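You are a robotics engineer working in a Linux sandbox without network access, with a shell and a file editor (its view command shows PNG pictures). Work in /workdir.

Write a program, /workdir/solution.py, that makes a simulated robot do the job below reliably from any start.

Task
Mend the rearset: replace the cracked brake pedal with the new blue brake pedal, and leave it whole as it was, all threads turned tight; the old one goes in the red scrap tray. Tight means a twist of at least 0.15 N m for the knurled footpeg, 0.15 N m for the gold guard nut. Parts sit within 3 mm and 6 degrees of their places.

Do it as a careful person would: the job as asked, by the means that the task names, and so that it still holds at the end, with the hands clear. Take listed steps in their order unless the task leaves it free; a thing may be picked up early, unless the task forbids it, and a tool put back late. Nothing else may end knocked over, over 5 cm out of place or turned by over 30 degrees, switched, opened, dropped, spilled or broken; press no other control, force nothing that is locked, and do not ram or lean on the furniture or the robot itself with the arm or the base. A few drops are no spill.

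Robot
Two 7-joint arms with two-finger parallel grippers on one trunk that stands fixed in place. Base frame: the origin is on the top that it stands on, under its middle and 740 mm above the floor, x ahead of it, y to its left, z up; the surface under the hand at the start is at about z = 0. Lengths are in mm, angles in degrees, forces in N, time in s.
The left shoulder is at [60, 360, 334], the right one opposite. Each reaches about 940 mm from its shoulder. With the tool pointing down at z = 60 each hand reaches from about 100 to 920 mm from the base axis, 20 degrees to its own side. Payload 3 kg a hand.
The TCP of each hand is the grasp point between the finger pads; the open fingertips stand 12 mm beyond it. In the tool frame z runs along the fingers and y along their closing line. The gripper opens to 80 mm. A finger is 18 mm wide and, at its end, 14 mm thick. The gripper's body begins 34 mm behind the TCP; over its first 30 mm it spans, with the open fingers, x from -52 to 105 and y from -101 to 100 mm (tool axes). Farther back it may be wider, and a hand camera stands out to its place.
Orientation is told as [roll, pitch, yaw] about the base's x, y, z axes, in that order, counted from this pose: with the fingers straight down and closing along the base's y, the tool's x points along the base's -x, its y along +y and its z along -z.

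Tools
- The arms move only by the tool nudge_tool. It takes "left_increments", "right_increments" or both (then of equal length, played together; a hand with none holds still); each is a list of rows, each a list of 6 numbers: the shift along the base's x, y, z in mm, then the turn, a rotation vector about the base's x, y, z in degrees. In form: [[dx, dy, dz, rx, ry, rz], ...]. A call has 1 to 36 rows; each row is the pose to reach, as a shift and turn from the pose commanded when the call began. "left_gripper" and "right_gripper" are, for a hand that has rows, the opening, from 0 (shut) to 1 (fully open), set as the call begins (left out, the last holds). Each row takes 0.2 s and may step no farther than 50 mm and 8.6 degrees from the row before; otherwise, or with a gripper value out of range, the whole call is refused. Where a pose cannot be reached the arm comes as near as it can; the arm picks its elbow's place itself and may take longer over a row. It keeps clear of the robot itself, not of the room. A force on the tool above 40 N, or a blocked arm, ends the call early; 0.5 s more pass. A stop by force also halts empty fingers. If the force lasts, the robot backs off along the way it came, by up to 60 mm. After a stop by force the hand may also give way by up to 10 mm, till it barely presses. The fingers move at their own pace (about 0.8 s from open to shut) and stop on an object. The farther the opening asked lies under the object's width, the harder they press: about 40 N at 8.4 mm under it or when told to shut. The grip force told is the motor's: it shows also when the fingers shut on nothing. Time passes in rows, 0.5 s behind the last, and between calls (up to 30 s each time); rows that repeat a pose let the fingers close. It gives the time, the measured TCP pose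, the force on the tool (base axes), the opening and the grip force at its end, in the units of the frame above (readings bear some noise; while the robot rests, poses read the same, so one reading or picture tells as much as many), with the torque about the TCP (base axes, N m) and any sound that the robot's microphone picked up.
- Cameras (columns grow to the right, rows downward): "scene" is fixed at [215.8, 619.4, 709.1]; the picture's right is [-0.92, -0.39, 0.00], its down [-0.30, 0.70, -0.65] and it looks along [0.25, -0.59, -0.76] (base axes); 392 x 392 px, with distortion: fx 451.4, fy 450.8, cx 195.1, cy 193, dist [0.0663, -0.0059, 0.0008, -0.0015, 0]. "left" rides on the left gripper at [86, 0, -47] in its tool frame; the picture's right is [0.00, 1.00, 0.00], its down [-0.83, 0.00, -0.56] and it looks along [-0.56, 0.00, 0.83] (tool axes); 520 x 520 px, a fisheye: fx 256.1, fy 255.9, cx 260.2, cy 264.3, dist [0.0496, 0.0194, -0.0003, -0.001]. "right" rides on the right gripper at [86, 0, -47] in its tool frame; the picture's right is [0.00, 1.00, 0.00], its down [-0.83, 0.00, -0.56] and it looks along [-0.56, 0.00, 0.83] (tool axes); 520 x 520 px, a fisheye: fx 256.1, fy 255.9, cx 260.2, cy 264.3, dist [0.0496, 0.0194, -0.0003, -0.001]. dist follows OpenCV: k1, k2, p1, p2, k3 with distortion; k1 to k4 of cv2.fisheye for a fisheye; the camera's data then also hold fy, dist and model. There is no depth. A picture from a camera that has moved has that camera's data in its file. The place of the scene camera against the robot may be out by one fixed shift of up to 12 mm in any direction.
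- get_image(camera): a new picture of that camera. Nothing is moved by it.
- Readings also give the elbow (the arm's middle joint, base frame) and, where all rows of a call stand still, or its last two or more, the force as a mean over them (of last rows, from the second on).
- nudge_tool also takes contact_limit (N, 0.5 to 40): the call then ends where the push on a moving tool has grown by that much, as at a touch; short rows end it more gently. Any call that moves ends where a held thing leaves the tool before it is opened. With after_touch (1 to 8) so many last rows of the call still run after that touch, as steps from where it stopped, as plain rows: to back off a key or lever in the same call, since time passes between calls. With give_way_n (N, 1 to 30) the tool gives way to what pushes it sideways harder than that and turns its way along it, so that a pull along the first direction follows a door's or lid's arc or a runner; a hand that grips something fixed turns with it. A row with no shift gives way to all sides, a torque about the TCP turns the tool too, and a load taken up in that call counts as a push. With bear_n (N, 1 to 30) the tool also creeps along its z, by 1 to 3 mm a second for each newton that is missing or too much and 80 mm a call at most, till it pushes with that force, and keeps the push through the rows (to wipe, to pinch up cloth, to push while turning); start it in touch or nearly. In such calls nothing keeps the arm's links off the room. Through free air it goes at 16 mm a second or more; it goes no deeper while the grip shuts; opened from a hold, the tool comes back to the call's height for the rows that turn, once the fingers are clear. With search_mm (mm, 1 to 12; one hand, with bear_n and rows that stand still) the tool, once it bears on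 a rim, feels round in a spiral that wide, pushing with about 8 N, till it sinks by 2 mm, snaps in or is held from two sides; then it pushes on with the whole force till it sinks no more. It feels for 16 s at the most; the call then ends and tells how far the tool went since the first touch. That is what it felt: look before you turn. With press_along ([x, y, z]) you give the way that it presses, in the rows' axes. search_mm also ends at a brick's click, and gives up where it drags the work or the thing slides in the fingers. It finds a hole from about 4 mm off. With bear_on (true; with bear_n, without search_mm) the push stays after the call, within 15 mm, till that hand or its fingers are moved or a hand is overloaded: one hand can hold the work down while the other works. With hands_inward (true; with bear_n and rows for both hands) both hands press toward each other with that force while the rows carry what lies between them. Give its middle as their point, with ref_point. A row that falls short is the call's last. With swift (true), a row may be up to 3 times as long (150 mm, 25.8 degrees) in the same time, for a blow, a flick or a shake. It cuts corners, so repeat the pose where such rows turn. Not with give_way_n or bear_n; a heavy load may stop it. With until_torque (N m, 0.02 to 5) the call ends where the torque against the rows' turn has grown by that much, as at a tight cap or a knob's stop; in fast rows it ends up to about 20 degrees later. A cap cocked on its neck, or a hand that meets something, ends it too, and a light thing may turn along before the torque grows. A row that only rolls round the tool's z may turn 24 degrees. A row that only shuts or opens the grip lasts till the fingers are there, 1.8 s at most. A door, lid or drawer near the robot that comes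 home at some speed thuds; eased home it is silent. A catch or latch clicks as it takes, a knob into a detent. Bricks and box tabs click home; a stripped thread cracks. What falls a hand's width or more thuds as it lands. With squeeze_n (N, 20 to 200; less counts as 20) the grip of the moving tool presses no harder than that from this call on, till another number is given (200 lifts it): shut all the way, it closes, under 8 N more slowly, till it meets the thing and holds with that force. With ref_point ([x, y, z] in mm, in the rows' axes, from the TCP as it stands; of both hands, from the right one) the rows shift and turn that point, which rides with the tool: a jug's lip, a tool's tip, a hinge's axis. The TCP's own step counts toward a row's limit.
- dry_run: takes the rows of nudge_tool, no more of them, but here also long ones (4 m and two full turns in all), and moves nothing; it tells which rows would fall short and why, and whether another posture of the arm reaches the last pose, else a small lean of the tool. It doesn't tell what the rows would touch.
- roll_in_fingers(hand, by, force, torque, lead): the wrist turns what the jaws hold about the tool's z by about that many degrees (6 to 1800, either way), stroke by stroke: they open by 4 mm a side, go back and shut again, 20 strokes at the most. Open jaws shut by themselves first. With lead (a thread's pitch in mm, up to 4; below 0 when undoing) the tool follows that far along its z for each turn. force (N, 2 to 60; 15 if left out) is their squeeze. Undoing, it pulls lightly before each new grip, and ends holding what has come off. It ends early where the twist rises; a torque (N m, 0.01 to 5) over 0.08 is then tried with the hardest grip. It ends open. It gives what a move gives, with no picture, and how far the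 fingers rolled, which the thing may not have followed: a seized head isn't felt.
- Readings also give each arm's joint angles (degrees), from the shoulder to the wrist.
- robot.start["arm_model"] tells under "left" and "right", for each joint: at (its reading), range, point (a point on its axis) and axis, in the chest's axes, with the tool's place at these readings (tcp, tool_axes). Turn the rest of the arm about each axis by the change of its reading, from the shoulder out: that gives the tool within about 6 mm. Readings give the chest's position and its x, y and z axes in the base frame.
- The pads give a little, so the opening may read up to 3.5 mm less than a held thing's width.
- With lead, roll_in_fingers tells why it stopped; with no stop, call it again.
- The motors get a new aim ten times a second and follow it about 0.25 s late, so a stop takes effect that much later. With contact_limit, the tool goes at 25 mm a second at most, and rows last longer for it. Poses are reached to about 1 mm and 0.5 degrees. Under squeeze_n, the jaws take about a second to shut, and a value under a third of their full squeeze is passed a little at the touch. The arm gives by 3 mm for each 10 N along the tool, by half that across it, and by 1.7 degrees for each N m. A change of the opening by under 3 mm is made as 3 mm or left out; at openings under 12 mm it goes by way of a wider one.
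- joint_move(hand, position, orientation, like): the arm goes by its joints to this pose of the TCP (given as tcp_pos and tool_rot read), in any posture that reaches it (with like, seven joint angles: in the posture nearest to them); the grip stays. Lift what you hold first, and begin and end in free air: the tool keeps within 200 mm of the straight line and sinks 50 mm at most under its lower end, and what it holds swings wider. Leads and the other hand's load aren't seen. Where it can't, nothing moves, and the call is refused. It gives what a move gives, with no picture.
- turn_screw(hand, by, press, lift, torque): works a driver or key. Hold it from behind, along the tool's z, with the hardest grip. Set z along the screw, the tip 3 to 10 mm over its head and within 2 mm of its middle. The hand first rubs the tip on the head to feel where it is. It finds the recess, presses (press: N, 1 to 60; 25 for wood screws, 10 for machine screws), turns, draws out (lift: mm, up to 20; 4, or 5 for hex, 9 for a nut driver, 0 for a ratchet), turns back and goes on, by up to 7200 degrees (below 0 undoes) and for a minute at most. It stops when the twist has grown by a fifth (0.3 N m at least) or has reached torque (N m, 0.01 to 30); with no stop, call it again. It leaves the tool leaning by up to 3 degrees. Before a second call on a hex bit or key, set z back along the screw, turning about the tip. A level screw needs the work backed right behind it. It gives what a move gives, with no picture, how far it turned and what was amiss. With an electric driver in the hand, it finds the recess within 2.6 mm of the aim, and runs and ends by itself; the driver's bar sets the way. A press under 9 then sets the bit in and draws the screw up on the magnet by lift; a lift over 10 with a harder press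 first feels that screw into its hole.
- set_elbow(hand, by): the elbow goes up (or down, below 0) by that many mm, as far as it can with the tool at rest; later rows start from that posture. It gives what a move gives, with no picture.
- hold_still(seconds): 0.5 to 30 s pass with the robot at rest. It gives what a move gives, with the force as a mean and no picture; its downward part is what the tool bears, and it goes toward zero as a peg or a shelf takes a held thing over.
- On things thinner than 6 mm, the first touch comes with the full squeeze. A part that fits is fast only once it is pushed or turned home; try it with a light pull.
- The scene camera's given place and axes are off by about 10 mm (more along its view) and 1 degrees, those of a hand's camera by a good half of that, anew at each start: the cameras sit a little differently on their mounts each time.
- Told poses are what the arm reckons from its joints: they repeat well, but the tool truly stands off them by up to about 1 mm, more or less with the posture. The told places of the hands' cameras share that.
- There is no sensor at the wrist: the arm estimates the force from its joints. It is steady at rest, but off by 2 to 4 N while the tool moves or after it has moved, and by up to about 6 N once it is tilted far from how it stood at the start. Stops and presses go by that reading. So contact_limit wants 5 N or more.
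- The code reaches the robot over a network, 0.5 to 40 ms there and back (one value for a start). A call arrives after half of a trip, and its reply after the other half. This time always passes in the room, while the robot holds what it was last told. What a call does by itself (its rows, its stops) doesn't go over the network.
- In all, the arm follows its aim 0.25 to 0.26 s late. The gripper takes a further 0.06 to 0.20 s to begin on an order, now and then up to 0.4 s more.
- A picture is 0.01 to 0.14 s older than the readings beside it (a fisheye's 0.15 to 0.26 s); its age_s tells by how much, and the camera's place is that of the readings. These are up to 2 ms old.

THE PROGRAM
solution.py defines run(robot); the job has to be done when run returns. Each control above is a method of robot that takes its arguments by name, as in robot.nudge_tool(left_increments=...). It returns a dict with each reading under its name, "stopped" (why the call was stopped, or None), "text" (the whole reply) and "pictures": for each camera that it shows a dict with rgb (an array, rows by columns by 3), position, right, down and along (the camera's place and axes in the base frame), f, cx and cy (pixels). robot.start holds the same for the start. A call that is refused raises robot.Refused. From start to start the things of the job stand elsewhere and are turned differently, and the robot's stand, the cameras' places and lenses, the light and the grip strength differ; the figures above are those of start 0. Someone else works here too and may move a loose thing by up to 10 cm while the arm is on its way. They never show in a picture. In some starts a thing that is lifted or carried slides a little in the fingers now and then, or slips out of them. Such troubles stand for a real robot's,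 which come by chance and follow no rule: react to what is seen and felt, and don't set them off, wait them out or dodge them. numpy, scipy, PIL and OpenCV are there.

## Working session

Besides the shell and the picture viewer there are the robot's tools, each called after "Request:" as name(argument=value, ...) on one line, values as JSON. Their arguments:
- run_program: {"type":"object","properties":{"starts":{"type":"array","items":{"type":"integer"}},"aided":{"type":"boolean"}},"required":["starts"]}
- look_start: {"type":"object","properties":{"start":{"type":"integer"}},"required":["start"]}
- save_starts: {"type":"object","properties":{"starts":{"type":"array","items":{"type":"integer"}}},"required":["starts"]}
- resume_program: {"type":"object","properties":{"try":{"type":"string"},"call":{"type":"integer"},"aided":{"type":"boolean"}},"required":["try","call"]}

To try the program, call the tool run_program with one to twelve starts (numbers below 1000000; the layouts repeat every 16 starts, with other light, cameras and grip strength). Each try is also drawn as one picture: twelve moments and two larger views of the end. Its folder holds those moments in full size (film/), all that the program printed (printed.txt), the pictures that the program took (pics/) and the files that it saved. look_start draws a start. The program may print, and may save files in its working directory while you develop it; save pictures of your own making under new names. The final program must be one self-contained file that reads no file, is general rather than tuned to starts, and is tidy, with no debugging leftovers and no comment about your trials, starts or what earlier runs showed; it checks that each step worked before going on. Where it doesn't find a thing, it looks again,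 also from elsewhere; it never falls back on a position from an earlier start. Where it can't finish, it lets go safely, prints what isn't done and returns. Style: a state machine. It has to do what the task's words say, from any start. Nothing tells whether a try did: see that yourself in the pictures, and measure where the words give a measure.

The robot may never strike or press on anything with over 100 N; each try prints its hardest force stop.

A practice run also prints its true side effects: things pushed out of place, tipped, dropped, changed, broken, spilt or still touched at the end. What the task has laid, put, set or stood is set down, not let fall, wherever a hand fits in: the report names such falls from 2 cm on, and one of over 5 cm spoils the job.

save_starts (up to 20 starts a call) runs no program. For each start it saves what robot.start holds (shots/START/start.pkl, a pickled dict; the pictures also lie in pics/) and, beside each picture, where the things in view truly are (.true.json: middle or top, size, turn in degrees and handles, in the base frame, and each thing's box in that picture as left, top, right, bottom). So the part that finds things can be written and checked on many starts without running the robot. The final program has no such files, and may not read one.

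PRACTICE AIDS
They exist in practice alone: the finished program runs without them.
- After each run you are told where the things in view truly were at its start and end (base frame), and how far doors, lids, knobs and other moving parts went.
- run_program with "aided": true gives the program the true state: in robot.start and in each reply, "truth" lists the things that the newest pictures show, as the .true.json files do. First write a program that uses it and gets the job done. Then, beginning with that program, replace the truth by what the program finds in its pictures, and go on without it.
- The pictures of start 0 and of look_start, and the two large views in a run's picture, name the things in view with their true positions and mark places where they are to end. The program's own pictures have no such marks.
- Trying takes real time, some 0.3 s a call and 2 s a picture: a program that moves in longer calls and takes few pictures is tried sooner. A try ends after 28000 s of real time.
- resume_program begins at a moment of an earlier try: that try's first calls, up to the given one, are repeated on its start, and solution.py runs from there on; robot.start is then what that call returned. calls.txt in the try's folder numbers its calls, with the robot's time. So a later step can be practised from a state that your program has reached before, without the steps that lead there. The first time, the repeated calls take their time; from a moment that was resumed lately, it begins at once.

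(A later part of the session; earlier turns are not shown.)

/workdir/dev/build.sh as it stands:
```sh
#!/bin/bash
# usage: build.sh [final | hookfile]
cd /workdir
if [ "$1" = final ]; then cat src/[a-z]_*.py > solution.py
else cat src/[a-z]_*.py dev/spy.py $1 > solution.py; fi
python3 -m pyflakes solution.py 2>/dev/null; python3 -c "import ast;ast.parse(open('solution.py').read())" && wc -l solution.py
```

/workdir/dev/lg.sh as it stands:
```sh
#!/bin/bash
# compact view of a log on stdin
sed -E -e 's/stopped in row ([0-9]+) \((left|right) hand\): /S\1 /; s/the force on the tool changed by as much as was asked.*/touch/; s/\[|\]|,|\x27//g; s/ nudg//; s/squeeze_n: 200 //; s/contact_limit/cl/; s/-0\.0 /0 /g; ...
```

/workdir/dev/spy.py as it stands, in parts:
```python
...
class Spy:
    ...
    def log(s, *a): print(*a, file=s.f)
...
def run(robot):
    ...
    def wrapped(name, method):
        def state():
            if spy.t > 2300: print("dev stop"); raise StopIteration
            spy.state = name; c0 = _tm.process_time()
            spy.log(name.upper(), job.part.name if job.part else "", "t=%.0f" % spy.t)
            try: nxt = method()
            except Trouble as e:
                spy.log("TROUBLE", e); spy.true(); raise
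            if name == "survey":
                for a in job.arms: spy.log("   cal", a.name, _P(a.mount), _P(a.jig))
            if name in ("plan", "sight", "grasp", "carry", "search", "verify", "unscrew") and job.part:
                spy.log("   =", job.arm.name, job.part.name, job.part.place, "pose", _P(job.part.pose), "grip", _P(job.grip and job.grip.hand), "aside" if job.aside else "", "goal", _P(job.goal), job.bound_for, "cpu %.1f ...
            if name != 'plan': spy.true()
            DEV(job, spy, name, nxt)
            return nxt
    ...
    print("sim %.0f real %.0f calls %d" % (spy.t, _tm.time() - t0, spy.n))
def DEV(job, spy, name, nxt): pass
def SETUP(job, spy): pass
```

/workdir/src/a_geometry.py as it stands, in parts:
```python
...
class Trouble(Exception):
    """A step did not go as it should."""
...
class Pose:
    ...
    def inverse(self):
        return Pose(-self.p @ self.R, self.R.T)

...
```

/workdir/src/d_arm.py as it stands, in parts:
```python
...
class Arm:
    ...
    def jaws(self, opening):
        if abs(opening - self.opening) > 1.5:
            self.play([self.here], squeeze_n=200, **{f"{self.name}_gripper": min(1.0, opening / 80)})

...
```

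```bash
cd /workdir && sed -n 622,662p runs/020_start46/log.txt | dev/lg.sh 260; echo; sed -n 645,668p runs/020_start45/log.txt | dev/lg.sh 260; echo; grep -A6 "^MOUNT footpeg" runs/020_start3*/log.txt runs/020_start44/log.txt | cut -d- -f2- | dev/lg.sh 200
```

```text
 425 978 R 1x0 0 0 0 0 0 {gripper: 0.51} -> 419.5 12.3 135.4 0.2 0 29.8 F -2.2 0.6 -0.6 op 40.6 j 23 15 22 134 -10 33 23 
 426 979 R 3x-39.3 -22.5 0 -0.2 -0.1 0.2 -> 380.1 -9.9 135.4 -0.4 -0.1 30.2 F -0.4 0.1 0.5 op 40.6 j 23 9 24 142 -8 30 23 
 427 980 R 2x0.1 -0.3 -39.4 0.3 0.3 -0.2 -> 379.7 -10.3 95.8 0.2 0 30.3 F 0.1 -0.2 0.2 op 40.6 j 24 15 21 142 -13 24 26 
 428 982 R 8x0.5 0.1 -31.8 -0.2 -0.1 -0.3 {cl: 9} -> 380.6 -10.1 64.3 0.3 0.1 29.7 F -0.4 -0.2 -0.2 op 40.6 j 27 20 18 141 -17 20 30 
 429 984 R 8x-0.4 -0.1 -8.3 -0.2 -0.2 0.3 {cl: 9} -> 379.6 -9.8 56 -0.4 -0.1 29.7 F 0.6 -0.7 -0.1 op 40.6 j 28 22 16 141 -19 20 32 
 430 985 R 1x0 0 0 0 0 0 {gripper: 0} -> 379.7 -9.8 56 -0.4 -0.1 30.2 F 0.1 -1.1 0 op 23 j 28 22 16 141 -19 20 32 
 = right footpeg table pose 380.2 -10.22 0 0 0 0 grip 0 0 56 -0.4 -0.1 29.7 goal 276.02 64.43 59 0 0 -141.87 jig cpu 0
 T footpeg 380 -9 40 3 tilt 0 0 80 inhand 0.6 0.7 -16. -27.2
LIFT footpeg t=985
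 431 986 R 3x0 0 12 0 0 0 {cl: 15} -> 379.5 -9.8 67.8 -0.4 -0.1 30.2 F -0.1 -0.4 -2.4 op 23 j 27 20 18 141 -18 21 30 
 T footpeg 379 -9 52 3 tilt 0 12 92 inhand -0.1 1.1 -15.8 -27.2
CARRY footpeg t=986
 432 987 R 3x0 0 73.7 0 0 0 -> 380.3 -11 142 -0.4 0 30.1 F -0.8 -1 -1 op 23 j 23 8 24 142 -7 31 22 
 433 993 R 23x-138.8 13.2 -0.5 0.1 0 161.8 -> 241.5 3.5 141.2 -0.3 -0.1 -168.2 F 0.3 0.4 -1.7 op 23 j 26 -3 38 155 4 27 -132 
 434 994 R 5x-23.6 -4 0.3 0.1 0 29.5 -> 217.9 -1.1 141.6 -0.3 0 -139 F 0.6 -1.1 -1.7 op 23 j 30 -5 38 158 8 26 -160 
 435 995 R 2x0 0.6 -2.6 0 0.1 0.3 -> 217.9 0.1 138.8 -0.7 -0.3 -138.5 F -0.4 -1.1 -0.5 op 23 j 30 -4 37 158 8 26 -161 
 = right footpeg hand pose 380.2 -10.22 0 0 0 0 grip 0 0 56 -0.4 -0.1 29.7 goal 217.91 -0.49 47 0 0 -168.41 jig cpu 0
 T footpeg 217 0 123 -165 tilt 1 83 163 inhand 0.7 -0.3 -15.8 -26.5
MOUNT footpeg t=995
 436 997 R 5x0 -0.6 -17.8 -0.1 -0.3 -0.2 {cl: 9} -> 217.3 -1 120.5 -0.3 -0.1 -138.6 F 0.1 -1.7 -0.7 op 23 j 29 0 38 158 1 22 -156 
 437 1000 R 14x0.6 0.5 -14.5 0.1 0.1 -0.1 {cl: 6} -> 218.2 -0.5 109 -0.2 0 -138.5 F -0.8 2.3 -2.1 op 23 j 29 2 37 158 -4 20 -153 S13 the force on the tool passed its limit at 44 N (the readings are from after the stop); the commanded pose is now the m 
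 T footpeg 218 0 93 -164 tilt 0 53 133 inhand -0.2 -0.5 -16. -25.5
TIGHTEN footpeg t=1000
 438 1008 R roll {by: 220 force: 35 lead: 1.5 torque: 0.3} -> 218.5 -0.2 108.5 0 0.2 1.6 F -1.2 -0.2 -0.4 op 35.8 j 38 2 27 157 -2 20 66 {fingers rolled: 220 strokes: 2}
 439 1012 R 15x0 0 0 0 0 -140.3 -> 217.9 -0.2 108.6 0.3 0.2 -138.6 F -0.2 -0.6 -0.2 op 35.8 j 26 3 39 158 -6 20 -151 
 440 1013 R 2x0 -0.3 0.5 0.1 0.3 -0.1 -> 218.1 0 109.6 -0.1 -0.2 -138.7 F -0.6 -0.5 -0.8 op 35.8 j 26 2 40 157 -4 21 -152 
 441 1022 R roll {by: 220 force: 35 lead: 1.5 torque: 0.3} -> 218.2 -0.3 108.7 0.1 -0.1 0.8 F -1.2 -0.1 1.1 op 35.8 j 37 2 29 158 -3 20 68 {fingers rolled: 220 strokes: 2}
 442 1025 R 15x0 0 0 0 0 -139.5 -> 218.1 0 108.5 0 0.2 -138.5 F -0.9 -1.1 -0.5 op 35.8 j 24 3 41 158 -6 20 -151 
 443 1026 R 2x-0.2 -0.5 -0.3 -0.1 0.2 -0.2 -> 217.9 -0.7 108.3 0 0.2 -138.6 F -0.3 -1.3 -0.4 op 35.8 j 24 3 41 158 -5 20 -151 
 444 1035 R roll {by: 220 force: 35 lead: 1.5 torque: 0.3} -> 218.2 -0.5 107.4 0.1 0 1.3 F -0.9 -0.3 -0.3 op 35.2 j 37 3 28 158 -4 20 67 {fingers rolled: 220 strokes: 2}
 445 1039 R 15x0 0 0 0 0 -140 -> 218.4 -0.7 107.3 -0.2 0.1 -138.7 F -0.3 -0.4 -0.5 op 35.2 j 23 3 42 158 -6 20 -151 
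 446 1040 R 2x-0.5 0.2 0 -0.2 -0.1 0 -> 218.4 -0.7 107.4 -0.2 0.1 -138.9 F -0.3 -0.4 -0.5 op 35.2 j 23 3 42 158 -6 20 -151 
 447 1049 R roll {by: 220 force: 35 lead: 1.5 torque: 0.3} -> 217.7 -0.5 106.4 0.1 -0.1 1.2 F -0.1 -0.5 0.5 op 35.8 j 37 3 28 158 -4 20 68 {fingers rolled: 220 strokes: 2}
 448 1052 R 15x0 0 0 0 0 -139.9 -> 217.5 -0.3 106.8 0 -0.2 -138.6 F -1.4 -1.5 -0.8 op 35.8 j 22 3 43 157 -6 20 -151 
 449 1053 R 2x0.4 -0.2 -0.5 0.1 -0.2 -0.1 -> 217.5 -0.3 106.8 0 -0.2 -138.5 F -1.3 -1.4 -0.9 op 35.8 j 22 3 43 157 -6 20 -151 
 450 1062 R roll {by: 220 force: 35 lead: 1.5 torque: 0.3} -> 218.6 -0.6 105.9 0.4 -0.2 1.1 F -0.6 -1.8 -0.2 op 35.8 j 37 3 28 158 -4 19 68 {fingers rolled: 220 strokes: 2}
 451 1066 R 15x0 0 0 0 0 -139.8 -> 219.3 -0.2 105.7 0.3 -0.2 -138.5 F -1.2 0.4 -0.3 op 35.8 j 21 4 44 157 -8 20 -149 
 452 1066 R 2x-1.4 -0.3 -0.3 0.4 0 -0.2 -> 217.5 -0.2 105.5 0 0.2 -138.6 F -1 -0.6 0.5 op 35.8 j 21 4 44 158 -8 20 -149 
 453 1076 R roll {by: 220 force: 35 lead: 1.5 torque: 0.3} -> 218.7 -0.5 105.5 0 -0.1 1.4 F -1 -0.2 -1.6 op 35.2 j 38 3 28 158 -4 20 68 {fingers rolled: 220 strokes: 2}
 454 1079 R 15x0 0 0 0 0 -140.1 -> 219.1 -0.3 105.1 0.3 0.1 -138.5 F -1 -0.4 0.4 op 35.2 j 20 4 44 157 -9 20 -149 
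 455 1080 R 2x-1.2 -0.2 -0.6 0.2 0.3 -0.2 -> 217.6 -0.2 105 -0.1 -0.3 -139.1 F -1 -1.4 0.1 op 35.2 j 20 4 44 157 -8 20 -149 

 = left footpeg table pose 339.25 -50.56 0 0 0 0 grip 0 0 56.3 -0.1 -0.2 -14.8 goal 235.01 -0.23 59 0 0 0.71 jig cpu 0
 T footpeg 339 -51 40 13 tilt 0 0 80 inhand 0. -0.6 -16.2 27.8
LIFT footpeg t=1002
 439 1003 L 3x0 0 12 0 0 0 {cl: 15} -> 339.7 -50.1 68.1 -0.2 -0.2 -14.8 F 1.5 0.2 -1.9 op 23 j 33 22 20 137 -20 23 55 
 T footpeg 340 -50 52 13 tilt 0 12 92 inhand 0.2 0.2 -16.1 27.8
CARRY footpeg t=1003
 440 1005 L 5x0 0 143.7 0 0 0 -> 339.9 -50.1 212 -0.1 -0.1 -14.8 F -0.8 2.4 -1.2 op 23 j 26 1 29 137 -1 42 42 
 441 1007 L 6x-163.9 -14.2 -0.2 0 -0.1 5.1 -> 175.8 -64.3 211.6 0.1 -0.2 -10.2 F -0.4 -0.9 -1 op 23 j 36 -10 39 147 9 41 58 
 442 1008 L 3x0.2 0 -72.3 -0.2 0 0.5 -> 176.1 -64.5 139.5 -0.3 -0.5 -9.4 F -0.7 0.2 -0.8 op 23 j 34 4 40 149 -6 28 70 
 = left footpeg hand pose 339.25 -50.56 0 0 0 0 grip 0 0 56.3 -0.1 -0.2 -14.8 goal 175.98 -64.32 47 0 0 5.09 jig cpu 0
 T footpeg 176 -65 123 18 tilt 1 83 164 inhand -0.2 -0.4 -16.5 27.4
MOUNT footpeg t=1008
 443 1009 L 5x-0.1 0.2 -18.2 0.2 0.3 -0.3 {cl: 9} -> 175.6 -64.4 121.1 -0.1 -0.1 -9.8 F 0.8 -0.5 0.2 op 23 j 35 7 38 149 -11 26 73 
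 444 1012 L 14x0.4 0.1 -14.8 0 -0.1 0.1 {cl: 6} -> 175.8 -64.3 109.2 -0.1 -0.1 -9.9 F -0.7 -3.1 -3.2 op 23 j 36 10 37 149 -14 24 75 S13 the force on the tool passed its limit at 47 N (the readings are from after the stop); the commanded pose is now the me 
 T footpeg 176 -64 93 17 tilt 0 53 133 inhand 0.1 0.4 -16.2 26.9
TIGHTEN footpeg t=1012
 445 1021 L roll {by: 220 force: 35 lead: 1.5 torque: 0.3} -> 176.6 -64.7 109.5 -0.1 0.1 129.9 F -1.1 1.8 -1.8 op 36 j 2 24 67 146 -44 32 -124 {fingers rolled: 220 strokes: 2}
 446 1024 L 15x0 0 0 0 0 -139.6 -> 176.9 -64.3 109.5 0.1 0.3 -9.4 F 0.4 0.7 0.4 op 36 j 41 9 32 149 -11 24 73 
 447 1025 L 2x-0.9 0 -0.4 -0.1 -0.3 -0.3 -> 175.8 -64.7 109.2 0 -0.2 -10 F 0.7 0.6 0.5 op 36 j 41 9 32 149 -12 24 74 
 448 1035 L roll {by: 220 force: 35 lead: 1.5 torque: 0.3} -> 176.4 -64.6 108 0 0 130.2 F -0.4 0 -0.6 op 35.3 j 5 21 64 146 -40 30 -127 {fingers rolled: 220 strokes: 2}
 449 1038 L 15x0 0 0 0 0 -139.9 -> 176.4 -65 107.9 -0.3 0.2 -9.6 F -0.4 -0.4 -0.9 op 35.3 j 44 9 29 149 -10 23 72 
 450 1039 L 2x-0.4 0.7 0.3 0.3 -0.2 -0.1 -> 176.1 -64.7 108.8 0.2 0 -9.7 F -1.5 -0.3 -2.7 op 35.3 j 44 9 29 149 -11 24 73 
 451 1048 L roll {by: 220 force: 35 lead: 1.5 torque: 0.3} -> 176.3 -64.5 108 -0.1 0.1 130.4 F -2.6 0.4 0.6 op 35.8 j 7 20 62 147 -38 29 -128 {fingers rolled: 220 strokes: 2}
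 452 1052 L 15x0 0 0 0 0 -140.1 -> 177 -64.2 107.4 -0.3 0.1 -10 F -2.1 -0.5 -0.9 op 35.8 j 45 9 27 149 -10 23 72 

runs/020_start33/log.txt:MOUNT footpeg t=1024
 455 1026 R 5x0.6 0.3 -18 -0.1 0 -0.1 {cl: 9} -> 228.4 39 120.8 0 0.3 -137.7 F -0.1 1.8 0.4 op 22.6 j -2 13 65 149 -27 27 -136 
 456 1029 R 14x-0.2 -0.3 -14.6 -0.1 0.1 -0.2 {cl: 6} -> 228 38.8 109.3 0 0.2 -138.2 F -2.6 0.6 1.9 op 22.6 j 2 15 60 149 -31 26 -132 S13 touch
 T footpeg 228 39 93 2 tilt 0 53 133 inhand -0.1 -0.1 -16.3 140.2
TIGHTEN footpeg t=1029
 457 1038 R roll {by: 220 force: 35 lead: 1.5 torque: 0.3} -> 228.7 39 108.4 0 0 1.9 F -0.2 0.3 2.5 op 35.5 j 39 8 26 150 -9 23 72 {fingers rolled: 220 strokes: 2}
 458 1041 R 15x0 0 0 0 0 -139.8 -> 229.4 38.7 108.6 0.2 0 -137.9 F -0.5 1.1 0.8 op 35.5 j 4 15 58 149 -30 26 -134 
-
runs/020_start34/log.txt:MOUNT footpeg t=1034
 457 1035 L 5x-0.2 0.4 -18.3 -0.1 0 0.2 {cl: 9} -> 262.8 -52 120.8 -0.2 -0.2 1.3 F 1.7 -0.3 0.1 op 22.2 j 35 9 28 145 -10 26 72 
 458 1038 L 14x0 -0.2 -14.7 0.2 0 -0.1 {cl: 6} -> 262.5 -52.1 108.9 -0.1 -0.2 1.2 F 0.7 -1.2 1.2 op 22.2 j 35 11 27 145 -12 25 74 S13 touch
 T footpeg 263 -52 93 16 tilt 0 53 133 inhand 0.4 0.1 -15.9 14.8
TIGHTEN footpeg t=1038
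 459 1047 L roll {by: 220 force: 35 lead: 1.5 torque: 0.3} -> 263.2 -52.2 108.4 -0.1 0 141.2 F 1.3 -0.3 1.5 op 35.2 j 0 22 59 143 -39 31 -127 {fingers rolled: 220 strokes: 2}
 460 1051 L 15x0 0 0 0 0 -140 -> 263.2 -52.1 108.1 0 0 1.3 F 2.2 -0.2 -0.2 op 35.2 j 39 11 23 145 -10 25 72 
-
runs/020_start39/log.txt:MOUNT footpeg t=1031
 443 1032 L 5x0.6 0.8 -18.5 0 0 0 {cl: 9} -> 178.3 -5.2 121 0.1 -0.1 -7.1 F 0.2 -1.6 -0.1 op 22.2 j 49 -2 24 159 1 22 64 
 444 1034 L 14x-0.2 0 -15.2 0 0 0 {cl: 6} -> 177.7 -5.4 115.4 0.1 -0.1 -7.1 F 0.2 -0.2 -0.6 op 22.2 j 49 0 24 159 0 21 65 S9 touch
 445 1041 L 5x0 0 0 0 0 0 {bear_n: 14 search_mm: 4} -> 177.8 -5.4 109 -0.1 0 -7.2 F -0.8 -0.7 -0.9 op 22.2 j 48 1 24 159 -1 20 66 S5 it sank and bears again or is held from two sides; the commanded po
 T footpeg 178 -5 93 8 tilt 0 53 133 inhand 0.1 0.4 -16. 15.2
TIGHTEN footpeg t=1041
 446 1049 L roll {by: 220 force: 35 lead: 1.5 torque: 0.3} -> 178 -5.6 107.9 0 0 132.8 F 0.2 0 0.1 op 35.1 j 42 1 30 159 -2 20 -154 {fingers rolled: 220 strokes: 2}
-
runs/020_start44/log.txt:MOUNT footpeg t=1037
 466 1039 R 5x0.1 0.6 -18 -0.2 -0.2 -0.2 {cl: 9} -> 240.7 5.4 121.1 -0.2 0 -141.6 F 0.8 0 -2.7 op 22.7 j 24 2 39 155 -3 23 -153 
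 467 1042 R 14x0 -0.1 -14.6 0 0 0.3 {cl: 6} -> 239.8 5.2 109.7 -0.1 0.1 -141.5 F 1.7 0.4 -0.5 op 22.6 j 24 5 38 155 -8 21 -149 S13 touch
 T footpeg 240 6 93 -154 tilt 0 53 133 inhand -0.6 -0.5 -16.7 -12.5
TIGHTEN footpeg t=1042
 468 1050 R roll {by: 220 force: 35 lead: 1.5 torque: 0.3} -> 240.8 5.5 108.6 0 -0.1 -1.2 F 1.9 0.4 -1.7 op 35.5 j 41 4 22 155 -4 21 68 {fingers rolled: 220 strokes: 2}
 469 1054 R 15x0 0 0 0 0 -140.1 -> 240.7 5.8 108.5 -0.2 0.1 -141.1 F 1.6 -0.8 -2 op 35.5 j 21 5 41 155 -9 21 -149 
```

```bash
cd /workdir && for f in runs/01[0-9]_*/log.txt runs/02*/log.txt; do awk -v f=$f '/^[A-Z]+ /{st=$0} /passed its limit/{match($0,/limit at [0-9]+/); print f, st, substr($0,RSTART,RLENGTH)}' $f; done | sed 's/runs.//; s/.log.txt//; s/t=[0-9]*//' | sort | uniq -c | awk '{print}' | grep -v 019_start46 | head -50; sed -n '/held thing left/,+45p' runs/020_start34/log.txt | dev/lg.sh 200
```

```text
      1 013_start1 TROUBLE the footpeg doesn't come off: the force on the tool passed its limit at 50 N (the readings are from after the stop); the commanded pose is now the measured one limit at 50
      1 013_start1 UNSCREW footpeg  limit at 50
      1 015_start18  limit at 40
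      1 016_start9 TROUBLE the footpeg doesn't come off: the force on the tool passed its limit at 43 N (the readings are from after the stop); the commanded pose is now the measured one limit at 43
      1 016_start9 UNSCREW footpeg  limit at 43
      1 019_start44 TROUBLE the footpeg is not off after 5.4 turns. the force on the tool passed its limit at 54 N (the readings are from after the stop); the commanded pose is now the measured one limit at 54
      1 019_start44 UNSCREW footpeg  limit at 54
      1 020_start45 MOUNT footpeg  limit at 47
      1 020_start46 MOUNT footpeg  limit at 44
 305 608 L 23x-62.9 286.5 0.5 0 0 161.7 -> 313.5 -259.9 95.9 0.3 0.3 149.3 F 1.7 -1.9 0.7 op 0 j 40 44 32 98 -30 46 -125 S6 the held thing left the tool; the commanded pose is now the measured one {he
TROUBLE the left arm S6 the held thing left the tool
 T blue 286 -260 23 146 tilt 0 0 46 inhand 24. 13.7 -72.8 -3.3
RECOVER blue pedal t=608
 306 610 L 1x0 0 0 0 0 0 {gripper: 0.59} -> 313.6 -260 96.1 0.3 0.3 149.3 F 1.6 -1.8 0.7 op 47 j 40 44 32 98 -30 46 -125 
 307 611 L 4x0 0 45 0 0 0 -> 313.5 -259.6 140.2 0.3 0.3 149.3 F 1 0.2 -0.2 op 47 j 38 40 34 98 -28 50 -127 
 T blue 286 -260 23 146 tilt 0 0 46 inhand 24.1 13.8 -117.1 -3.3
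PLAN blue pedal t=611
 = left blue pedal lost pose 313.56 -259.94 0 0 0 157.11 grip 0 0 13.8 0.3 0 -7.81 goal 262.82 -52.18 31 0 0 -84.8 jig cpu 0
SEARCH blue pedal t=611
 308 613 L 7x-58.9 12.6 0 0.4 0.2 41.1 -> 254.6 -247.4 140.5 0.1 -0.3 -169.7 F 0.3 -1 0.6 op 47 j 45 33 29 107 -21 46 -84 
 309 614 L 2x0 0.4 -30.1 0.2 -0.3 0.1 -> 254.7 -247.2 110.7 0 0.1 -169.2 F 1.1 0.2 0.1 op 47 j 47 36 27 107 -23 43 -82 
 311 PIC left
 312 619 L 16x43.7 -20.7 0 -0.2 0.1 109.7 -> 298.1 -267.2 110.4 -0.1 0.2 -59.7 F 0.7 -0.8 1.5 op 47 j 64 37 6 99 -5 44 12 
 314 PIC left
 = left blue pedal table pose 314.65 -285.11 0 0 0 146.21 grip 0 0 13.8 0.3 0 -7.81 goal 262.82 -52.18 31 0 0 -84.8 jig cpu 0.9
 T blue 286 -260 23 146 tilt 0 0 46 inhand -12.2 -6.6 -87.6 -154.2
PLAN blue pedal t=620
 = left blue pedal table pose 314.65 -285.11 0 0 0 146.21 grip 0 0 14 0 0 -8 goal 262.82 -52.18 31 0 0 -84.8 jig cpu 0
SIGHT blue pedal t=620
 315 626 L 23x-17 12.2 0 -0.2 0 -162 -> 281.1 -255.8 110.2 -0.1 0.1 138 F 0.4 -0.6 0.8 op 47 j 38 41 36 102 -32 47 -132 
 316 627 L 2x0 0.7 -9.8 0 0.1 0.2 -> 281.6 -254.6 100.7 -0.1 0.1 138.6 F 2.2 -0.3 1.7 op 47 j 39 42 35 102 -32 46 -132 
 318 PIC left
 = left blue pedal table pose 314.71 -284.92 0 0 0 146.17 grip 0 0 14 0 0 -8 goal 262.82 -52.18 31 0 0 -84.8 jig cpu 0.2
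 T blue 286 -260 23 146 tilt 0 0 46 inhand -6.8 1.2 -77.8 7.4
GRASP blue pedal t=628
 319 629 L 3x33.2 -30.3 0 0 0.1 -0.4 -> 314.6 -285.2 100.8 0.3 -0.3 138 F 1.6 -0.3 0.6 op 47 j 40 48 34 91 -32 51 -136 
 320 630 L 3x0.1 0.3 -46.8 0 -0.4 0.2 -> 314.5 -285 53.6 -0.1 0 138.1 F 0.8 -0.1 1.1 op 47 j 42 53 32 89 -35 48 -134 
 321 632 L 8x0.2 0.1 -31.6 -0.1 0.1 0.1 {cl: 9} -> 315.1 -284.6 22.3 -0.1 0 138.1 F 0.9 0.4 1.4 op 47 j 43 56 30 88 -36 46 -134 
 322 634 L 8x-0.4 -0.3 -8.3 -0.1 0.1 0.1 {cl: 9} -> 314.1 -285.1 14.4 0 0 138.1 F 0.9 -0.9 0.6 op 47 j 44 57 30 88 -36 45 -134 
 323 636 L 1x0 0 0 0 0 0 {gripper: 0} -> 314.2 -285.1 14.4 -0.1 0 138.1 F 1 -1.1 0.7 op 29.1 j 44 57 30 88 -36 45 -134 
 = left blue pedal table pose 314.71 -284.92 0 0 0 146.17 grip 0 0 14.4 0 0 -8.07 goal 262.82 -52.18 31 0 0 -84.8 jig cpu 0
 T blue 285 -260 23 146 tilt 0 0 46 inhand 38.5 0.8 8.6 7.9
LIFT blue pedal t=636
 324 637 L 3x0 0 12 0 0 0 {cl: 15} -> 314.7 -284.7 26.2 0 0.1 138.1 F 0.8 -0.6 0.1 op 29.1 j 43 56 30 88 -36 46 -134 
 T blue 286 -260 35 146 tilt 0 12 58 inhand 37.8 0.8 8.9 7.9
CARRY blue pedal t=637
 325 638 L 3x0 0 70.2 0 0 0 -> 313.8 -284.7 96.4 0 0 138.1 F 1 -0.7 -0.6 op 29.1 j 40 49 34 91 -33 51 -135 
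 326 642 L 19x-51 232.5 0 0 0 129 -> 263.8 -52.4 96.2 -0.2 0 -92.8 F 2.4 -0.4 0.9 op 29.1 j 44 13 18 145 -10 23 -22 
 327 643 L 2x-1 0.2 -11.8 0 -0.2 -0.1 -> 262.4 -52.3 84.8 0.3 0.1 -92.8 F 1 0.1 0.8 op 29.1 j 45 15 17 145 -12 22 -20 
 = left blue pedal hand pose 314.71 -284.92 0 0 0 146.17 grip 0 0 14.4 0 0 -8.07 goal 262.82 -52.18 31 0 0 -84.8 jig cpu 0
 T blue 262 -90 94 -85 tilt 1 70 117 inhand 37.7 1.5 9.3 7.8
MOUNT blue pedal t=643
 328 645 L 5x0.4 0.1 -18.4 -0.1 0.3 -0.1 {cl: 9} -> 263 -52.2 66.3 0.3 0.1 -92.8 F 0.7 -0.2 0.6 op 29.1 j 48 18 13 144 -13 19 -19 
 329 650 L 23x-0.2 0 -24.9 -0.1 0.3 -0.1 {cl: 6} -> 262.9 -52.6 44.3 -0.2 0 -92.8 F 1.5 -0.1 1.8 op 29.1 j 49 22 12 143 -15 16 -18 S23 touch
 T blue 263 -90 53 -85 tilt 0 30 76 inhand 37.4 1.9 8.7 7.8
```

```bash
cd /workdir && ls -lt dev | head -30; for f in dev/h*.py; do echo "--- $f"; head -40 $f; done | head -150
```

```text
total 80
-rw-r--r-- 1 agent agent  4805 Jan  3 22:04 offline.py
-rw-r--r-- 1 agent agent  4664 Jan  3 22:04 spy.py
-rw-r--r-- 1 agent agent   963 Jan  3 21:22 maps.py
-rw-r--r-- 1 agent agent   279 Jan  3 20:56 ed.py
-rw-r--r-- 1 agent agent   801 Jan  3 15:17 drops.py
-rw-r--r-- 1 agent agent   915 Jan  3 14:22 slides.py
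-rwxr-xr-x 1 agent agent   308 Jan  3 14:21 lg.sh
-rw-r--r-- 1 agent agent  2251 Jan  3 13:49 lib.py
-rwxr-xr-x 1 agent agent   304 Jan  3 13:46 build.sh
-rw-r--r-- 1 agent agent 11897 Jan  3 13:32 see.py
-rw-r--r-- 1 agent agent   512 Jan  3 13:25 pm.py
-rw-r--r-- 1 agent agent  3950 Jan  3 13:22 motion.py
-rw-r--r-- 1 agent agent  3421 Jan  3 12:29 base.py
-rw-r--r-- 1 agent agent  2540 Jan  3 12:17 ba.py
-rw-r--r-- 1 agent agent  2667 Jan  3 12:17 vis.py
-rw-r--r-- 1 agent agent   506 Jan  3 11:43 mont.py
--- dev/h*.pyhead: cannot open 'dev/h*.py' for reading: No such file or directory
```

```bash
cd /workdir && cat src/c_vision.py
```

```text
# ---------------------------------------------------------------------------- seeing

def camera_pose(picture):
    left, _, right = np.linalg.svd(np.array([picture["right"], picture["down"], picture["along"]], float).T)
    return Pose(picture["position"], left @ right)


class View:
    """A fisheye picture, its colours taken relative to the green of the table."""

    def __init__(self, picture, mount):
        self.told = camera_pose(picture)
        self.camera = self.told * mount
        self.focal = np.array([picture["f"], picture["fy"]])
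        self.centre = np.array([picture["cx"], picture["cy"]])
        self.lens = picture["dist"]
        image = cv2.GaussianBlur(np.asarray(picture["rgb"], np.float32), (0, 0), 0.7)
        r, g, b = image.transpose(2, 0, 1)
        green = (2 * g - r - b > 0.22 * g) & (g > 0.98 * np.maximum(r, b)) & (np.minimum(r, b) > 0.6 * g) & (g > 50)
        table = np.median(image[green], 0) if green.sum() > 2000 else [112, 135, 115]
        self.image = image / np.float32(table)
        r, g, b = self.image.transpose(2, 0, 1)
        light = (r + g + b + 0.05) / 3
        u, v = (r - g) / (3 * light), (b - g) / (3 * light)
        self.classes = {
            "table": ramp(u + v, 0.07, 0.04) * ramp(np.abs(u - v), 0.09, 0.06) * ramp(light, 0.3, 0.4),
            "gold": ramp(v, 0.02, -0.18) * ramp(u, 0.0, 0.06),
            "blue": ramp(v - u, 0.14, 0.42),
            "navy": ramp(v, 0.02, 0.10) * ramp(u, 0.12, 0.07) * ramp(light, 0.95, 0.75),
            "grey": ramp(u + v, 0.02, 0.09) * ramp(np.abs(u - v), 0.12, 0.08) * ramp(light, 0.5, 0.7),
            "red": ramp(u, 0.10, 0.30) * ramp(v, -0.1, -0.05),
            "rust": ramp(u, 0.08, 0.18) * ramp(u, 0.52, 0.38) * ramp(v, -0.1, -0.05),
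            "black": ramp(light, 0.75, 0.45) * ramp(np.abs(u - v), 0.2, 0.12),
            "steel": ramp(light, 0.4, 0.9),
        }

    def stretch(self, angle):
        return 1 + sum(k * angle ** (2 * i + 2) for i, k in enumerate(self.lens))

    def project(self, points, camera=None):
        camera = camera or self.camera
        q = (np.asarray(points, float) - camera.p) @ camera.R
        off = np.hypot(q[..., 0], q[..., 1]) + 1e-9
        angle = np.arctan2(off, q[..., 2])
        return q[..., :2] * (angle * self.stretch(angle) / off)[..., None] * self.focal + self.centre

    def shows(self, pixels, rim=4):
        size = np.array(self.image.shape[1::-1]) - 1
        return (((pixels > rim) & (pixels < size - rim)).all(-1)
                & (np.linalg.norm(pixels - self.centre, axis=-1) < 1.14 * self.focal[0] - rim))

    @staticmethod
    def sample(image, pixels):
        pixels = pixels.astype(np.float32)
        return cv2.remap(image, pixels[..., 0], pixels[..., 1], cv2.INTER_LINEAR)

    def ignore(self, prisms, pose):
        """Wipes a known thing from the class maps."""
        for prism in prisms:
            if prism.colour:
                hull = cv2.convexHull(np.int32(np.rint(self.project(pose(prism.corners())))))
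                cv2.fillConvexPoly(self.classes[prism.colour], hull, 0)
                cv2.polylines(self.classes[prism.colour], [hull], True, 0, thickness=9)

    def from_above(self, colour, xs, ys, z):
        """The class map on a level grid: rows along y, columns along x."""
        x, y = np.meshgrid(xs, ys)
        pixels = self.project(np.stack([x, y, np.full(x.shape, z)], -1))
        return self.sample(self.classes[colour], pixels) * self.shows(pixels)

    def edges(self, prisms, pose, reach, fine):
        """Looks for the outline within reach pixels of where pose puts it.

        Returns the model's points, the normals in the picture, the pixels found, and how many
        points were in view.
        """
        eye = pose.inverse()(self.camera.p)
        hulls = [cv2.convexHull(np.float32(self.project(pose(prism.corners())))) for prism in prisms]
        found, in_view = [(np.zeros((0, 3)), np.zeros((0, 2)), np.zeros((0, 2)))], 0
        for prism in prisms:
            points, tangents, outward = prism.silhouette(eye, fine)
            if not len(points) or not (fine or prism.colour):
                continue
            pixels = self.project(pose(points))
            along = self.project(pose(points + 0.1 * tangents)) - pixels
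            normals = np.c_[along[:, 1], -along[:, 0]] / (np.linalg.norm(along, axis=1)[:, None] + 1e-9)
            normals *= np.sign((normals * (self.project(pose(points + 0.1 * outward)) - pixels)).sum(1))[:, None]
            good = self.shows(pixels)
            for other, hull in zip(prisms, hulls):
                if other is not prism and prism.colour and other.colour == prism.colour:
                    good &= [cv2.pointPolygonTest(hull, pixel, True) < 0.5 for pixel in pixels.tolist()]
            in_view += good.sum()
            if prism.colour:
                offsets = np.arange(-reach - 3, reach + 3.1, 0.5)
                profile = self.sample(self.classes[prism.colour], pixels[:, None] + offsets[:, None] * normals[:, None])
                windows = np.lib.stride_tricks.sliding_window_view(profile, 13, axis=1)
                fall = windows[..., :6].mean(2) - windows[..., 7:].mean(2)
                best = (fall * (1 - 0.15 * np.abs(offsets[6:-6]) / reach)).argmax(1)
                pixels = pixels + offsets[6:-6][best, None] * normals
                good &= fall[np.arange(len(best)), best] > 0.4
            offsets = np.arange(-3, 3.1, 0.5)
            for _ in range(3):
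                profile = self.sample(self.image, pixels[:, None] + offsets[:, None] * normals[:, None])
                contrast = profile[:, 1:4].mean(1) - profile[:, -4:-1].mean(1)
                fall = np.einsum("ijk,ik->ij", profile[:, :-1] - profile[:, 1:], contrast)
                weights = np.maximum(fall, 0) ** 2 * np.hanning(14)[1:-1]
                pixels = pixels + (weights @ (offsets[:-1] + 0.25) / (weights.sum(1) + 1e-12))[:, None] * normals
            good &= self.shows(pixels) & (np.linalg.norm(contrast, axis=1) > 0.15)
            found.append((points[good], normals[good], pixels[good]))
        return (*(np.concatenate(column) for column in zip(*found)), in_view)

    def misfit(self, edges, pose, camera=None):
        points, normals, pixels, _ = edges
        return ((pixels - self.project(pose(points), camera)) * normals).sum(1)


LEVEL = (0, 1, 5)


def fit(views, prisms, pose, free=LEVEL, reaches=(12, 7, 4, 2, 2, 2)):
    """Fits the free ones of x, y, z and the three turns. Returns the pose and the share of outline that agrees."""
    def step(values):
        full = np.zeros(6)
        full[list(free)] = values
        return pose.moved(full)

    def misfits(values):
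        trial = step(values)
        return np.concatenate([view.misfit(found, trial) for view, found in zip(views, edges)] + [0.1 * values])

    for reach in reaches:
        edges = [view.edges(prisms, pose, reach, fine=reach <= 2) for view in views]
        result = least_squares(misfits, np.zeros(len(free)), loss="cauchy", f_scale=max(0.4, reach / 5))
        pose = step(result.x)
    agreeing = (np.abs(result.fun[:-len(free)]) < 1.0).sum()
    return pose, agreeing / max(20, sum(found[3] for found in edges))


def match(views, prisms, stances, centre, radius, cell=2.5, allowed=None):
    """Slides the prisms, in each stance, over the pictures as seen from above. Returns the best score and its pose."""
    groups = {}
    for prism in prisms:
        if prism.colour:
            groups.setdefault(prism.colour, []).append(prism)
    half = int(max(np.linalg.norm(prism.corners(), axis=1).max() for prism in prisms) / cell) + 5
    count = int(radius / cell)
    offsets = np.arange(-count - half, count + half + 1) * cell
    x, y = np.meshgrid(centre[0] + offsets[half:-half], centre[1] + offsets[half:-half])
    barred = np.zeros(x.shape, bool) if allowed is None else ~allowed(np.stack([x, y], -1))

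    @functools.cache
    def seen(colour, z):
        return sum(view.from_above(colour, centre[0] + offsets, centre[1] + offsets, z) for view in views) / len(views)

    best_pose, best_score = None, -np.inf
    for stance in stances:
        score = 0
        for colour, group in groups.items():
            inside = np.zeros((2 * half + 1,) * 2, np.uint8)
            for prism in group:
                corners = np.rint(stance(prism.corners())[:, :2] / cell + half).astype(np.int32)
                cv2.fillConvexPoly(inside, cv2.convexHull(corners), 1)
            around = cv2.dilate(inside, np.ones((7, 7), np.uint8)) - inside
            template = (inside / inside.sum() - around / around.sum()).astype(np.float32)
            top = max(stance(group[0].level(z))[:, 2].mean() for z in (group[0].z0, group[0].z1))
            score = score + cv2.matchTemplate(seen(colour, round(top)), template, cv2.TM_CCORR) / len(groups)
        score[barred] = -1
        i = np.unravel_index(score.argmax(), score.shape)
        if score[i] > best_score:
            best_pose, best_score = stance.shifted(x[i], y[i]), score[i]
    return best_score, best_pose


def find(view, prisms, stances, centre, radius, cell):
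    """The pose of a thing that stands on the table within radius of centre, or None."""
    score, pose = match([view], prisms, stances, centre, radius, cell)
    if score < 0.3:
        return None
    pose, agreement = fit([view], prisms, pose, LEVEL if len(stances) > 1 else LEVEL[:2])
    return pose if agreement > 0.3 else None


def recognise(views, part, centre, bench):
    """The pose of a part near centre, however it lies and on whatever it lies; None if it isn't there."""
    highest = min(66, bench.heights[bench.cells(block_points(-60, 60, -60, 60, 0) + centre)].max())
    found = []
    for shape, stances in part.rests:
        levels = [match(views, shape, [stance.shifted(z=z) for stance in stances], centre, 60, part.cell)
                  for z in np.arange(0, highest + 1, 6)]
        for (score, pose), flat in ((levels[0], True), (max(levels, key=first), False)):
            pose, agreement = fit(views, shape, pose, LEVEL if flat else range(6))
            under = bench.heights[bench.cells(pose(part.corners))]
            borne = np.median(under) == 0 if flat else -3 < part.lowest(pose) < under.max() + 6
            if score > 0.45 and agreement > 0.3 and borne:
                found.append((score + agreement + 0.15 * flat, pose))
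    return max(found, key=first)[1] if found else None


def calibrate(views, mount, jig):
    """Fits the camera's true place on its hand and the jig's pose to pictures of the whole rearset."""
    def unpack(values):
        return mount * Pose.at(*values[:6]), jig.moved(np.r_[values[6:8], 0, 0, 0, values[8]])

    def misfits(values):
        trial_mount, trial_jig = unpack(values)
        return np.concatenate([view.misfit(found, trial_jig, view.told * trial_mount)
                               for view, found in zip(views, edges)] + [0.1 * values])

    for reach in (25, 16, 10, 6, 3, 2, 2):
        prisms = [PLATE] + FITTED_NUTS + (PLATE_BOLTS + BRACKET_BOLTS if reach < 8 else [])
        edges = [view.edges(prisms, jig, reach, fine=False) for view in views]
        result = least_squares(misfits, np.zeros(9), loss="cauchy", f_scale=max(0.4, reach / 5))
        mount, jig = unpack(result.x)
        for view in views:
            view.camera = view.told * mount
    return mount, jig, (np.abs(result.fun) < 1.0).sum() / max(1, sum(found[3] for found in edges))
```

```bash
cd /workdir && cat dev/drops.py dev/lib.py; cat src/a_geometry.py; for f in runs/01[3-9]_*/printed.txt runs/02*/printed.txt; do if grep -q "left the\|shut to" $f; then echo $f; grep -h "left the\|shut to" $f | head -3 | cut -c1-150; fi; done
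```

```text
exec(open('/workdir/dev/lib.py').read())
KEY={"footpeg": "footpeg", "heel guard": "heel", "cracked pedal": "cracked", "blue pedal": "blue"}
def drops():
    """(run, part name, truth, metas) for each test drop"""
    import re
    for d in sorted(glob.glob('/workdir/runs/014_*')):
        run=os.path.basename(d); M={m['n']:m for m in metas(run)}; cur=None; out=[]
        for l in open(d+'/log.txt'):
            if l.startswith('DROP'): cur=[l[5:].strip(),None,[]]; out.append(cur)
            elif l.startswith('PLAN'): cur=None
            elif cur and ' PIC ' in l: cur[2].append(M[int(l.split()[0])])
            elif cur and l.startswith('RESULT'):
                t=eval(re.match(r'RESULT (.*) h (\d+) (.*)',l)[3]); cur[1]=t and t[1]
        for c in out:
            if c[1]: yield (run,*c)
import pickle,time,glob,os,sys
exec(''.join(open(f).read() for f in sorted(glob.glob('/workdir/src/[a-z]_*.py'))))
np.set_printoptions(suppress=True,linewidth=200)
def load(f,m=None):
    d=pickle.load(open(f,'rb')); v=View(d['pic'],m or Pose.at()); v.d=d; v.rgb=d['pic']['rgb']; return v
def draw(view, prisms, pose, scale=3, box=None, edges=None):
    im = cv2.resize(view.rgb, None, fx=scale, fy=scale, interpolation=cv2.INTER_CUBIC); allp = []
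    for pr in prisms:
        uv = view.project(pose(pr.silhouette(pose.inverse()(view.camera.p))[0])); allp.append(uv)
        for p in (uv + 0.5) * scale - 0.5: cv2.circle(im, tuple(np.round(p).astype(int).tolist()), 0 if scale<3 else 1, (255, 255, 0), -1)
    if edges is not None:
        for p in (edges + 0.5) * scale - 0.5: cv2.circle(im, tuple(np.round(p).astype(int).tolist()), 0, (0, 255, 255), -1)
    if box:
        a = np.vstack(allp); c = np.clip((a.min(0) + a.max(0)) / 2, box / 2, 520 - box / 2); x, y = ((c - box / 2) * scale).astype(int)
        im = im[y:y + int(box * scale), x:x + int(box * scale)]
    return im[::-1, ::-1]
def sheet(ims, cols, f="/tmp/m.png"):
    h = max(i.shape[0] for i in ims); w = max(i.shape[1] for i in ims)
    out = np.zeros((h * ((len(ims) + cols - 1) // cols), w * cols, 3), np.uint8)
    for k, i in enumerate(ims): out[k // cols * h:k // cols * h + i.shape[0], k % cols * w:k % cols * w + i.shape[1]] = i
    cv2.imwrite(f, out[..., ::-1])
def P(p): return '(%s %s)'%(p.p.round(2),p.angles.round(2))
def UP(v): return None if v is None else Pose.at(*v)
def metas(run):
    M=pickle.load(open(f'/workdir/runs/{run}/meta.pkl','rb'))
    fs=sorted((f for f in glob.glob(f'/workdir/runs/{run}/pics/*.png') if not os.path.basename(f).startswith('000')),key=lambda f:int(os.path.basename(f).split('_')[0]))
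    for m,f in zip(M,fs[-len(M):]): m['file']=f
    return M
def mview(run,m,mount=None):
    rgb=cv2.imread(m['file'])[...,::-1].copy()
    v=View(dict(m['pic'],rgb=rgb),mount or UP(m['mount'])); v.rgb=rgb; v.m=m; return v
def cal(run):
    out={}
    for l in open(f'/workdir/runs/{run}/log.txt'):
        if l.startswith('   cal'):
            n=l.split()[1]; a,b=eval(l[l.index('['):].replace('] [','],[')); out[n]=(UP(a),UP(b))
    return out
"""Mend the rearset: swap the cracked brake pedal for the blue one.

The hand cameras are calibrated on the jig. Footpeg, nuts and heel guard are taken off and
parked on free table, the old pedal is laid in the scrap tray, and all is built up again
round the new pedal. The footpeg comes off first and goes on last, as it stands in the way
of a hand that turns the nuts.

Lengths are in mm, angles in degrees. The "hand frame" has its origin at the TCP and is
parallel to the base frame when the tool's roll, pitch and yaw are zero.
"""
import contextlib
import enum
import functools
import itertools
import math

import cv2
import numpy as np
from scipy.optimize import least_squares
from scipy.spatial.transform import Rotation


class Trouble(Exception):
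    """A step did not go as it should."""


class OutOfReach(Trouble):
    """The hand has stopped short of its aim without touching anything."""


# ---------------------------------------------------------------------------- geometry

def first(items):
    return items[0]


def wrap(angle):
    return (angle + 180.0) % 360.0 - 180.0


def ramp(value, zero, one):
    return np.clip((value - zero) / (one - zero), 0, 1)


class Pose:
    """A rigid transform."""

    def __init__(self, p, R):
        self.p, self.R = np.array(p, float), R

    @staticmethod
    def at(x=0.0, y=0.0, z=0.0, roll=0.0, pitch=0.0, yaw=0.0):
        return Pose([x, y, z], Rotation.from_euler("xyz", [roll, pitch, yaw], degrees=True).as_matrix())

    def __call__(self, points):
        return np.asarray(points, float) @ self.R.T + self.p

    def __mul__(self, other):
        return Pose(self(other.p), self.R @ other.R)

    def inverse(self):
        return Pose(-self.p @ self.R, self.R.T)

    def moved(self, step):
        """Shifted by step[:3] and turned about its own origin by the rotation vector step[3:]."""
        return Pose(self.p + step[:3], Rotation.from_rotvec(step[3:], degrees=True).as_matrix() @ self.R)

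    def shifted(self, x=0.0, y=0.0, z=0.0):
        return Pose(self.p + [x, y, z], self.R)

    @property
    def angles(self):
        return Rotation.from_matrix(self.R).as_euler("xyz", degrees=True)

    @property
    def yaw(self):
        return math.degrees(math.atan2(self.R[1, 0], self.R[0, 0]))

    @property
    def tilt(self):
        return math.degrees(math.acos(np.clip(self.R[2, 2], -1, 1)))


def headings(stance=Pose.at(), step=6):
    """The stance turned about the upright, all the way round."""
    return [Pose.at(yaw=yaw) * stance for yaw in range(0, 360, step)]


class Prism:
    """An upright prism; its outline runs anticlockwise round the circles (x, y, radius).

    colour names the class of pixels that it shows as (None: any edge will do). Shiny sides
    mirror what is round them, so only the rim of the face in view is trusted for fine work.
    """

    def __init__(self, circles, z0, z1, colour=None, shiny=False, step=1.5):
        self.z0, self.z1, self.colour, self.shiny, self.step = z0, z1, colour, shiny, step
        circles = np.array(circles, float)
        if len(circles) == 1:
            starts, ends = [0.0], [2 * math.pi]
        else:
            dx, dy, dr = (np.roll(circles, -1, 0) - circles).T
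            ends = np.arctan2(dy, dx) - np.arccos(-dr / np.hypot(dx, dy))
            starts = np.roll(ends, 1)
            ends = starts + (ends - starts) % (2 * math.pi)
        arcs = []
        for (x, y, radius), start, end in zip(circles, starts, ends):
            t = np.linspace(start, end, 64)
            arcs.append(np.c_[x + radius * np.cos(t), y + radius * np.sin(t)])
        line = np.vstack(arcs + [arcs[0][:1]])
        run = np.r_[0, np.cumsum(np.linalg.norm(np.diff(line, axis=0), axis=1))]
        t = np.linspace(0, run[-1], max(24, int(run[-1] / step)), endpoint=False)
        self.ring = np.c_[np.interp(t, run, line[:, 0]), np.interp(t, run, line[:, 1])]
        along = np.roll(self.ring, -1, 0) - np.roll(self.ring, 1, 0)
        self.along = np.c_[along / np.linalg.norm(along, axis=1)[:, None], np.zeros(len(t))]
        self.outward = np.cross(self.along, [0, 0, 1.0])

    def level(self, z):
        return np.c_[self.ring, np.full(len(self.ring), z)]

    def corners(self):
        return np.vstack([self.level(self.z0), self.level(self.z1)])

    def silhouette(self, eye, fine=False):
        """Points of the outline as seen from eye, with their tangents and outward normals."""
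        up = np.array([0, 0, 1.0])
        facing = ((eye - self.level(0)) * self.outward).sum(1) > 0
        top, bottom = facing != (eye[2] > self.z1), facing != (eye[2] < self.z0)
        if fine and self.shiny and not self.z0 < eye[2] < self.z1:
            sight = self.level(self.z1) - eye
            narrow = np.abs((sight * self.outward).sum(1) / sight[:, 2]) * (self.z1 - self.z0) < 0.4
            rim, none = ~facing | narrow, np.zeros_like(facing)
            top, bottom = (rim, none) if eye[2] > self.z1 else (none, rim)
            facing = none
        points = [self.level(self.z1)[top], self.level(self.z0)[bottom]]
        tangents = [self.along[top], self.along[bottom]]
        outward = [self.outward[top] + up, self.outward[bottom] - up]
        heights = np.arange(self.z0 + self.step, self.z1 - self.step / 2, self.step)
        for i in np.flatnonzero(facing != np.roll(facing, 1)):
            points.append(np.r_[self.ring[i], 0] + heights[:, None] * up)
            tangents.append(np.tile(up, (len(heights), 1)))
            outward.append(np.tile(self.outward[i], (len(heights), 1)))
        points, tangents, outward = np.vstack(points), np.vstack(tangents), np.vstack(outward)
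        normals = np.cross(tangents, points - eye)
        normals *= (np.sign((normals * outward).sum(1)) / np.linalg.norm(normals, axis=1))[:, None]
        return points, tangents, normals


def disc(x, y, radius, z0, z1, colour=None, **kind):
    return Prism([(x, y, radius)], z0, z1, colour, **kind)


def slab(x0, x1, y0, y1, z0, z1, colour=None, radius=2.0, **kind):
    corners = [(x1 - radius, y0 + radius), (x1 - radius, y1 - radius),
               (x0 + radius, y1 - radius), (x0 + radius, y0 + radius)]
    return Prism([(x, y, radius) for x, y in corners], z0, z1, colour, **kind)


def block_points(x0, x1, y0, y1, z, step=9.0):
    """A grid of points over a level rectangle."""
    xs = np.linspace(x0, x1, math.ceil(abs(x1 - x0) / step) + 1)
    ys = np.linspace(y0, y1, math.ceil(abs(y1 - y0) / step) + 1)
    return np.array([(x, y, z) for x in xs for y in ys])


def corners_of(prisms):
    return np.vstack([prism.corners()[::3] for prism in prisms])


runs/013_start9/printed.txt
carry: the left arm was stopped: stopped in row 15 (left hand): the held thing left the tool; the commanded pose is now the measured one
runs/014_start11/printed.txt
grasp: the jaws shut to 14.6 mm on the guard nut 1
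runs/014_start15/printed.txt
grasp: the jaws shut to 0.0 mm on the heel guard
runs/014_start17/printed.txt
grasp: the jaws shut to 15.0 mm on the blue pedal
runs/014_start21/printed.txt
grasp: the jaws shut to 14.9 mm on the blue pedal
grasp: the jaws shut to 14.9 mm on the blue pedal
runs/014_start26/printed.txt
carry: the right arm was stopped: stopped in row 5 (right hand): the held thing left the tool; the commanded pose is now the measured one
runs/014_start7/printed.txt
grasp: the jaws shut to 15.0 mm on the blue pedal
grasp: the jaws shut to 14.4 mm on the blue pedal
runs/016_start5/printed.txt
grasp: the jaws shut to 0.0 mm on the guard nut 2
carry: the right arm was stopped: stopped in row 17 (right hand): the held thing left the tool; the commanded pose is now the measured one
runs/019_start33/printed.txt
lay: the blue pedal has left the fingers
carry: the left arm was stopped: stopped in row 2 (left hand): the held thing left the tool; the commanded pose is now the measured one
runs/020_start34/printed.txt
carry: the left arm stopped in row 6 (left hand): the held thing left the tool
```

```bash
cd /workdir && sed -i 's/if spy.t > 2300:/if spy.t > LIMIT:/; s/^def DEV(job, spy, name, nxt): pass/LIMIT = 2300\ndef DEV(job, spy, name, nxt): pass/' dev/spy.py && cat > dev/h_drop.py <<'E'
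LIMIT = 2600
def SETUP(job, spy):
    import random
    rnd = random.Random(int(spy.start["pictures"]["scene"]["rgb"].sum()))
    plan = {("footpeg", rnd.choice(["table", "jig"])), (rnd.choice(["guard nut 1", "guard nut 2"]), "table"), (rnd.choice(["guard nut 1", "guard nut 2"]), "jig"),
            rnd.choice([("heel guard", "table"), ("heel guard", "jig"), ("cracked pedal", "tray"), ("blue pedal", "jig")])}
    for arm in job.arms:
        def freely(aims, arm=arm, plain=arm.play_freely):
            key = job.part and (job.part.name, job.errands[0][1] if job.errands else None)
            if spy.state == "carry" and key in plan and np.linalg.norm(aims[-1][:2] - arm.here[:2]) > 40:
                plan.discard(key)
                plain(aims[:rnd.randint(1, len(aims))])
                arm.jaws(job.grip.width + 20); arm.jaws(0)
                spy.log("DROP", key, arm.here.round(), "jig", job.jig.inverse()(arm.here[:3]).round())
                print("DROP", *key)
                raise Trouble("-")
            plain(aims)
        arm.play_freely = freely
E
dev/build.sh dev/h_drop.py
```

```text
1473 solution.py
```

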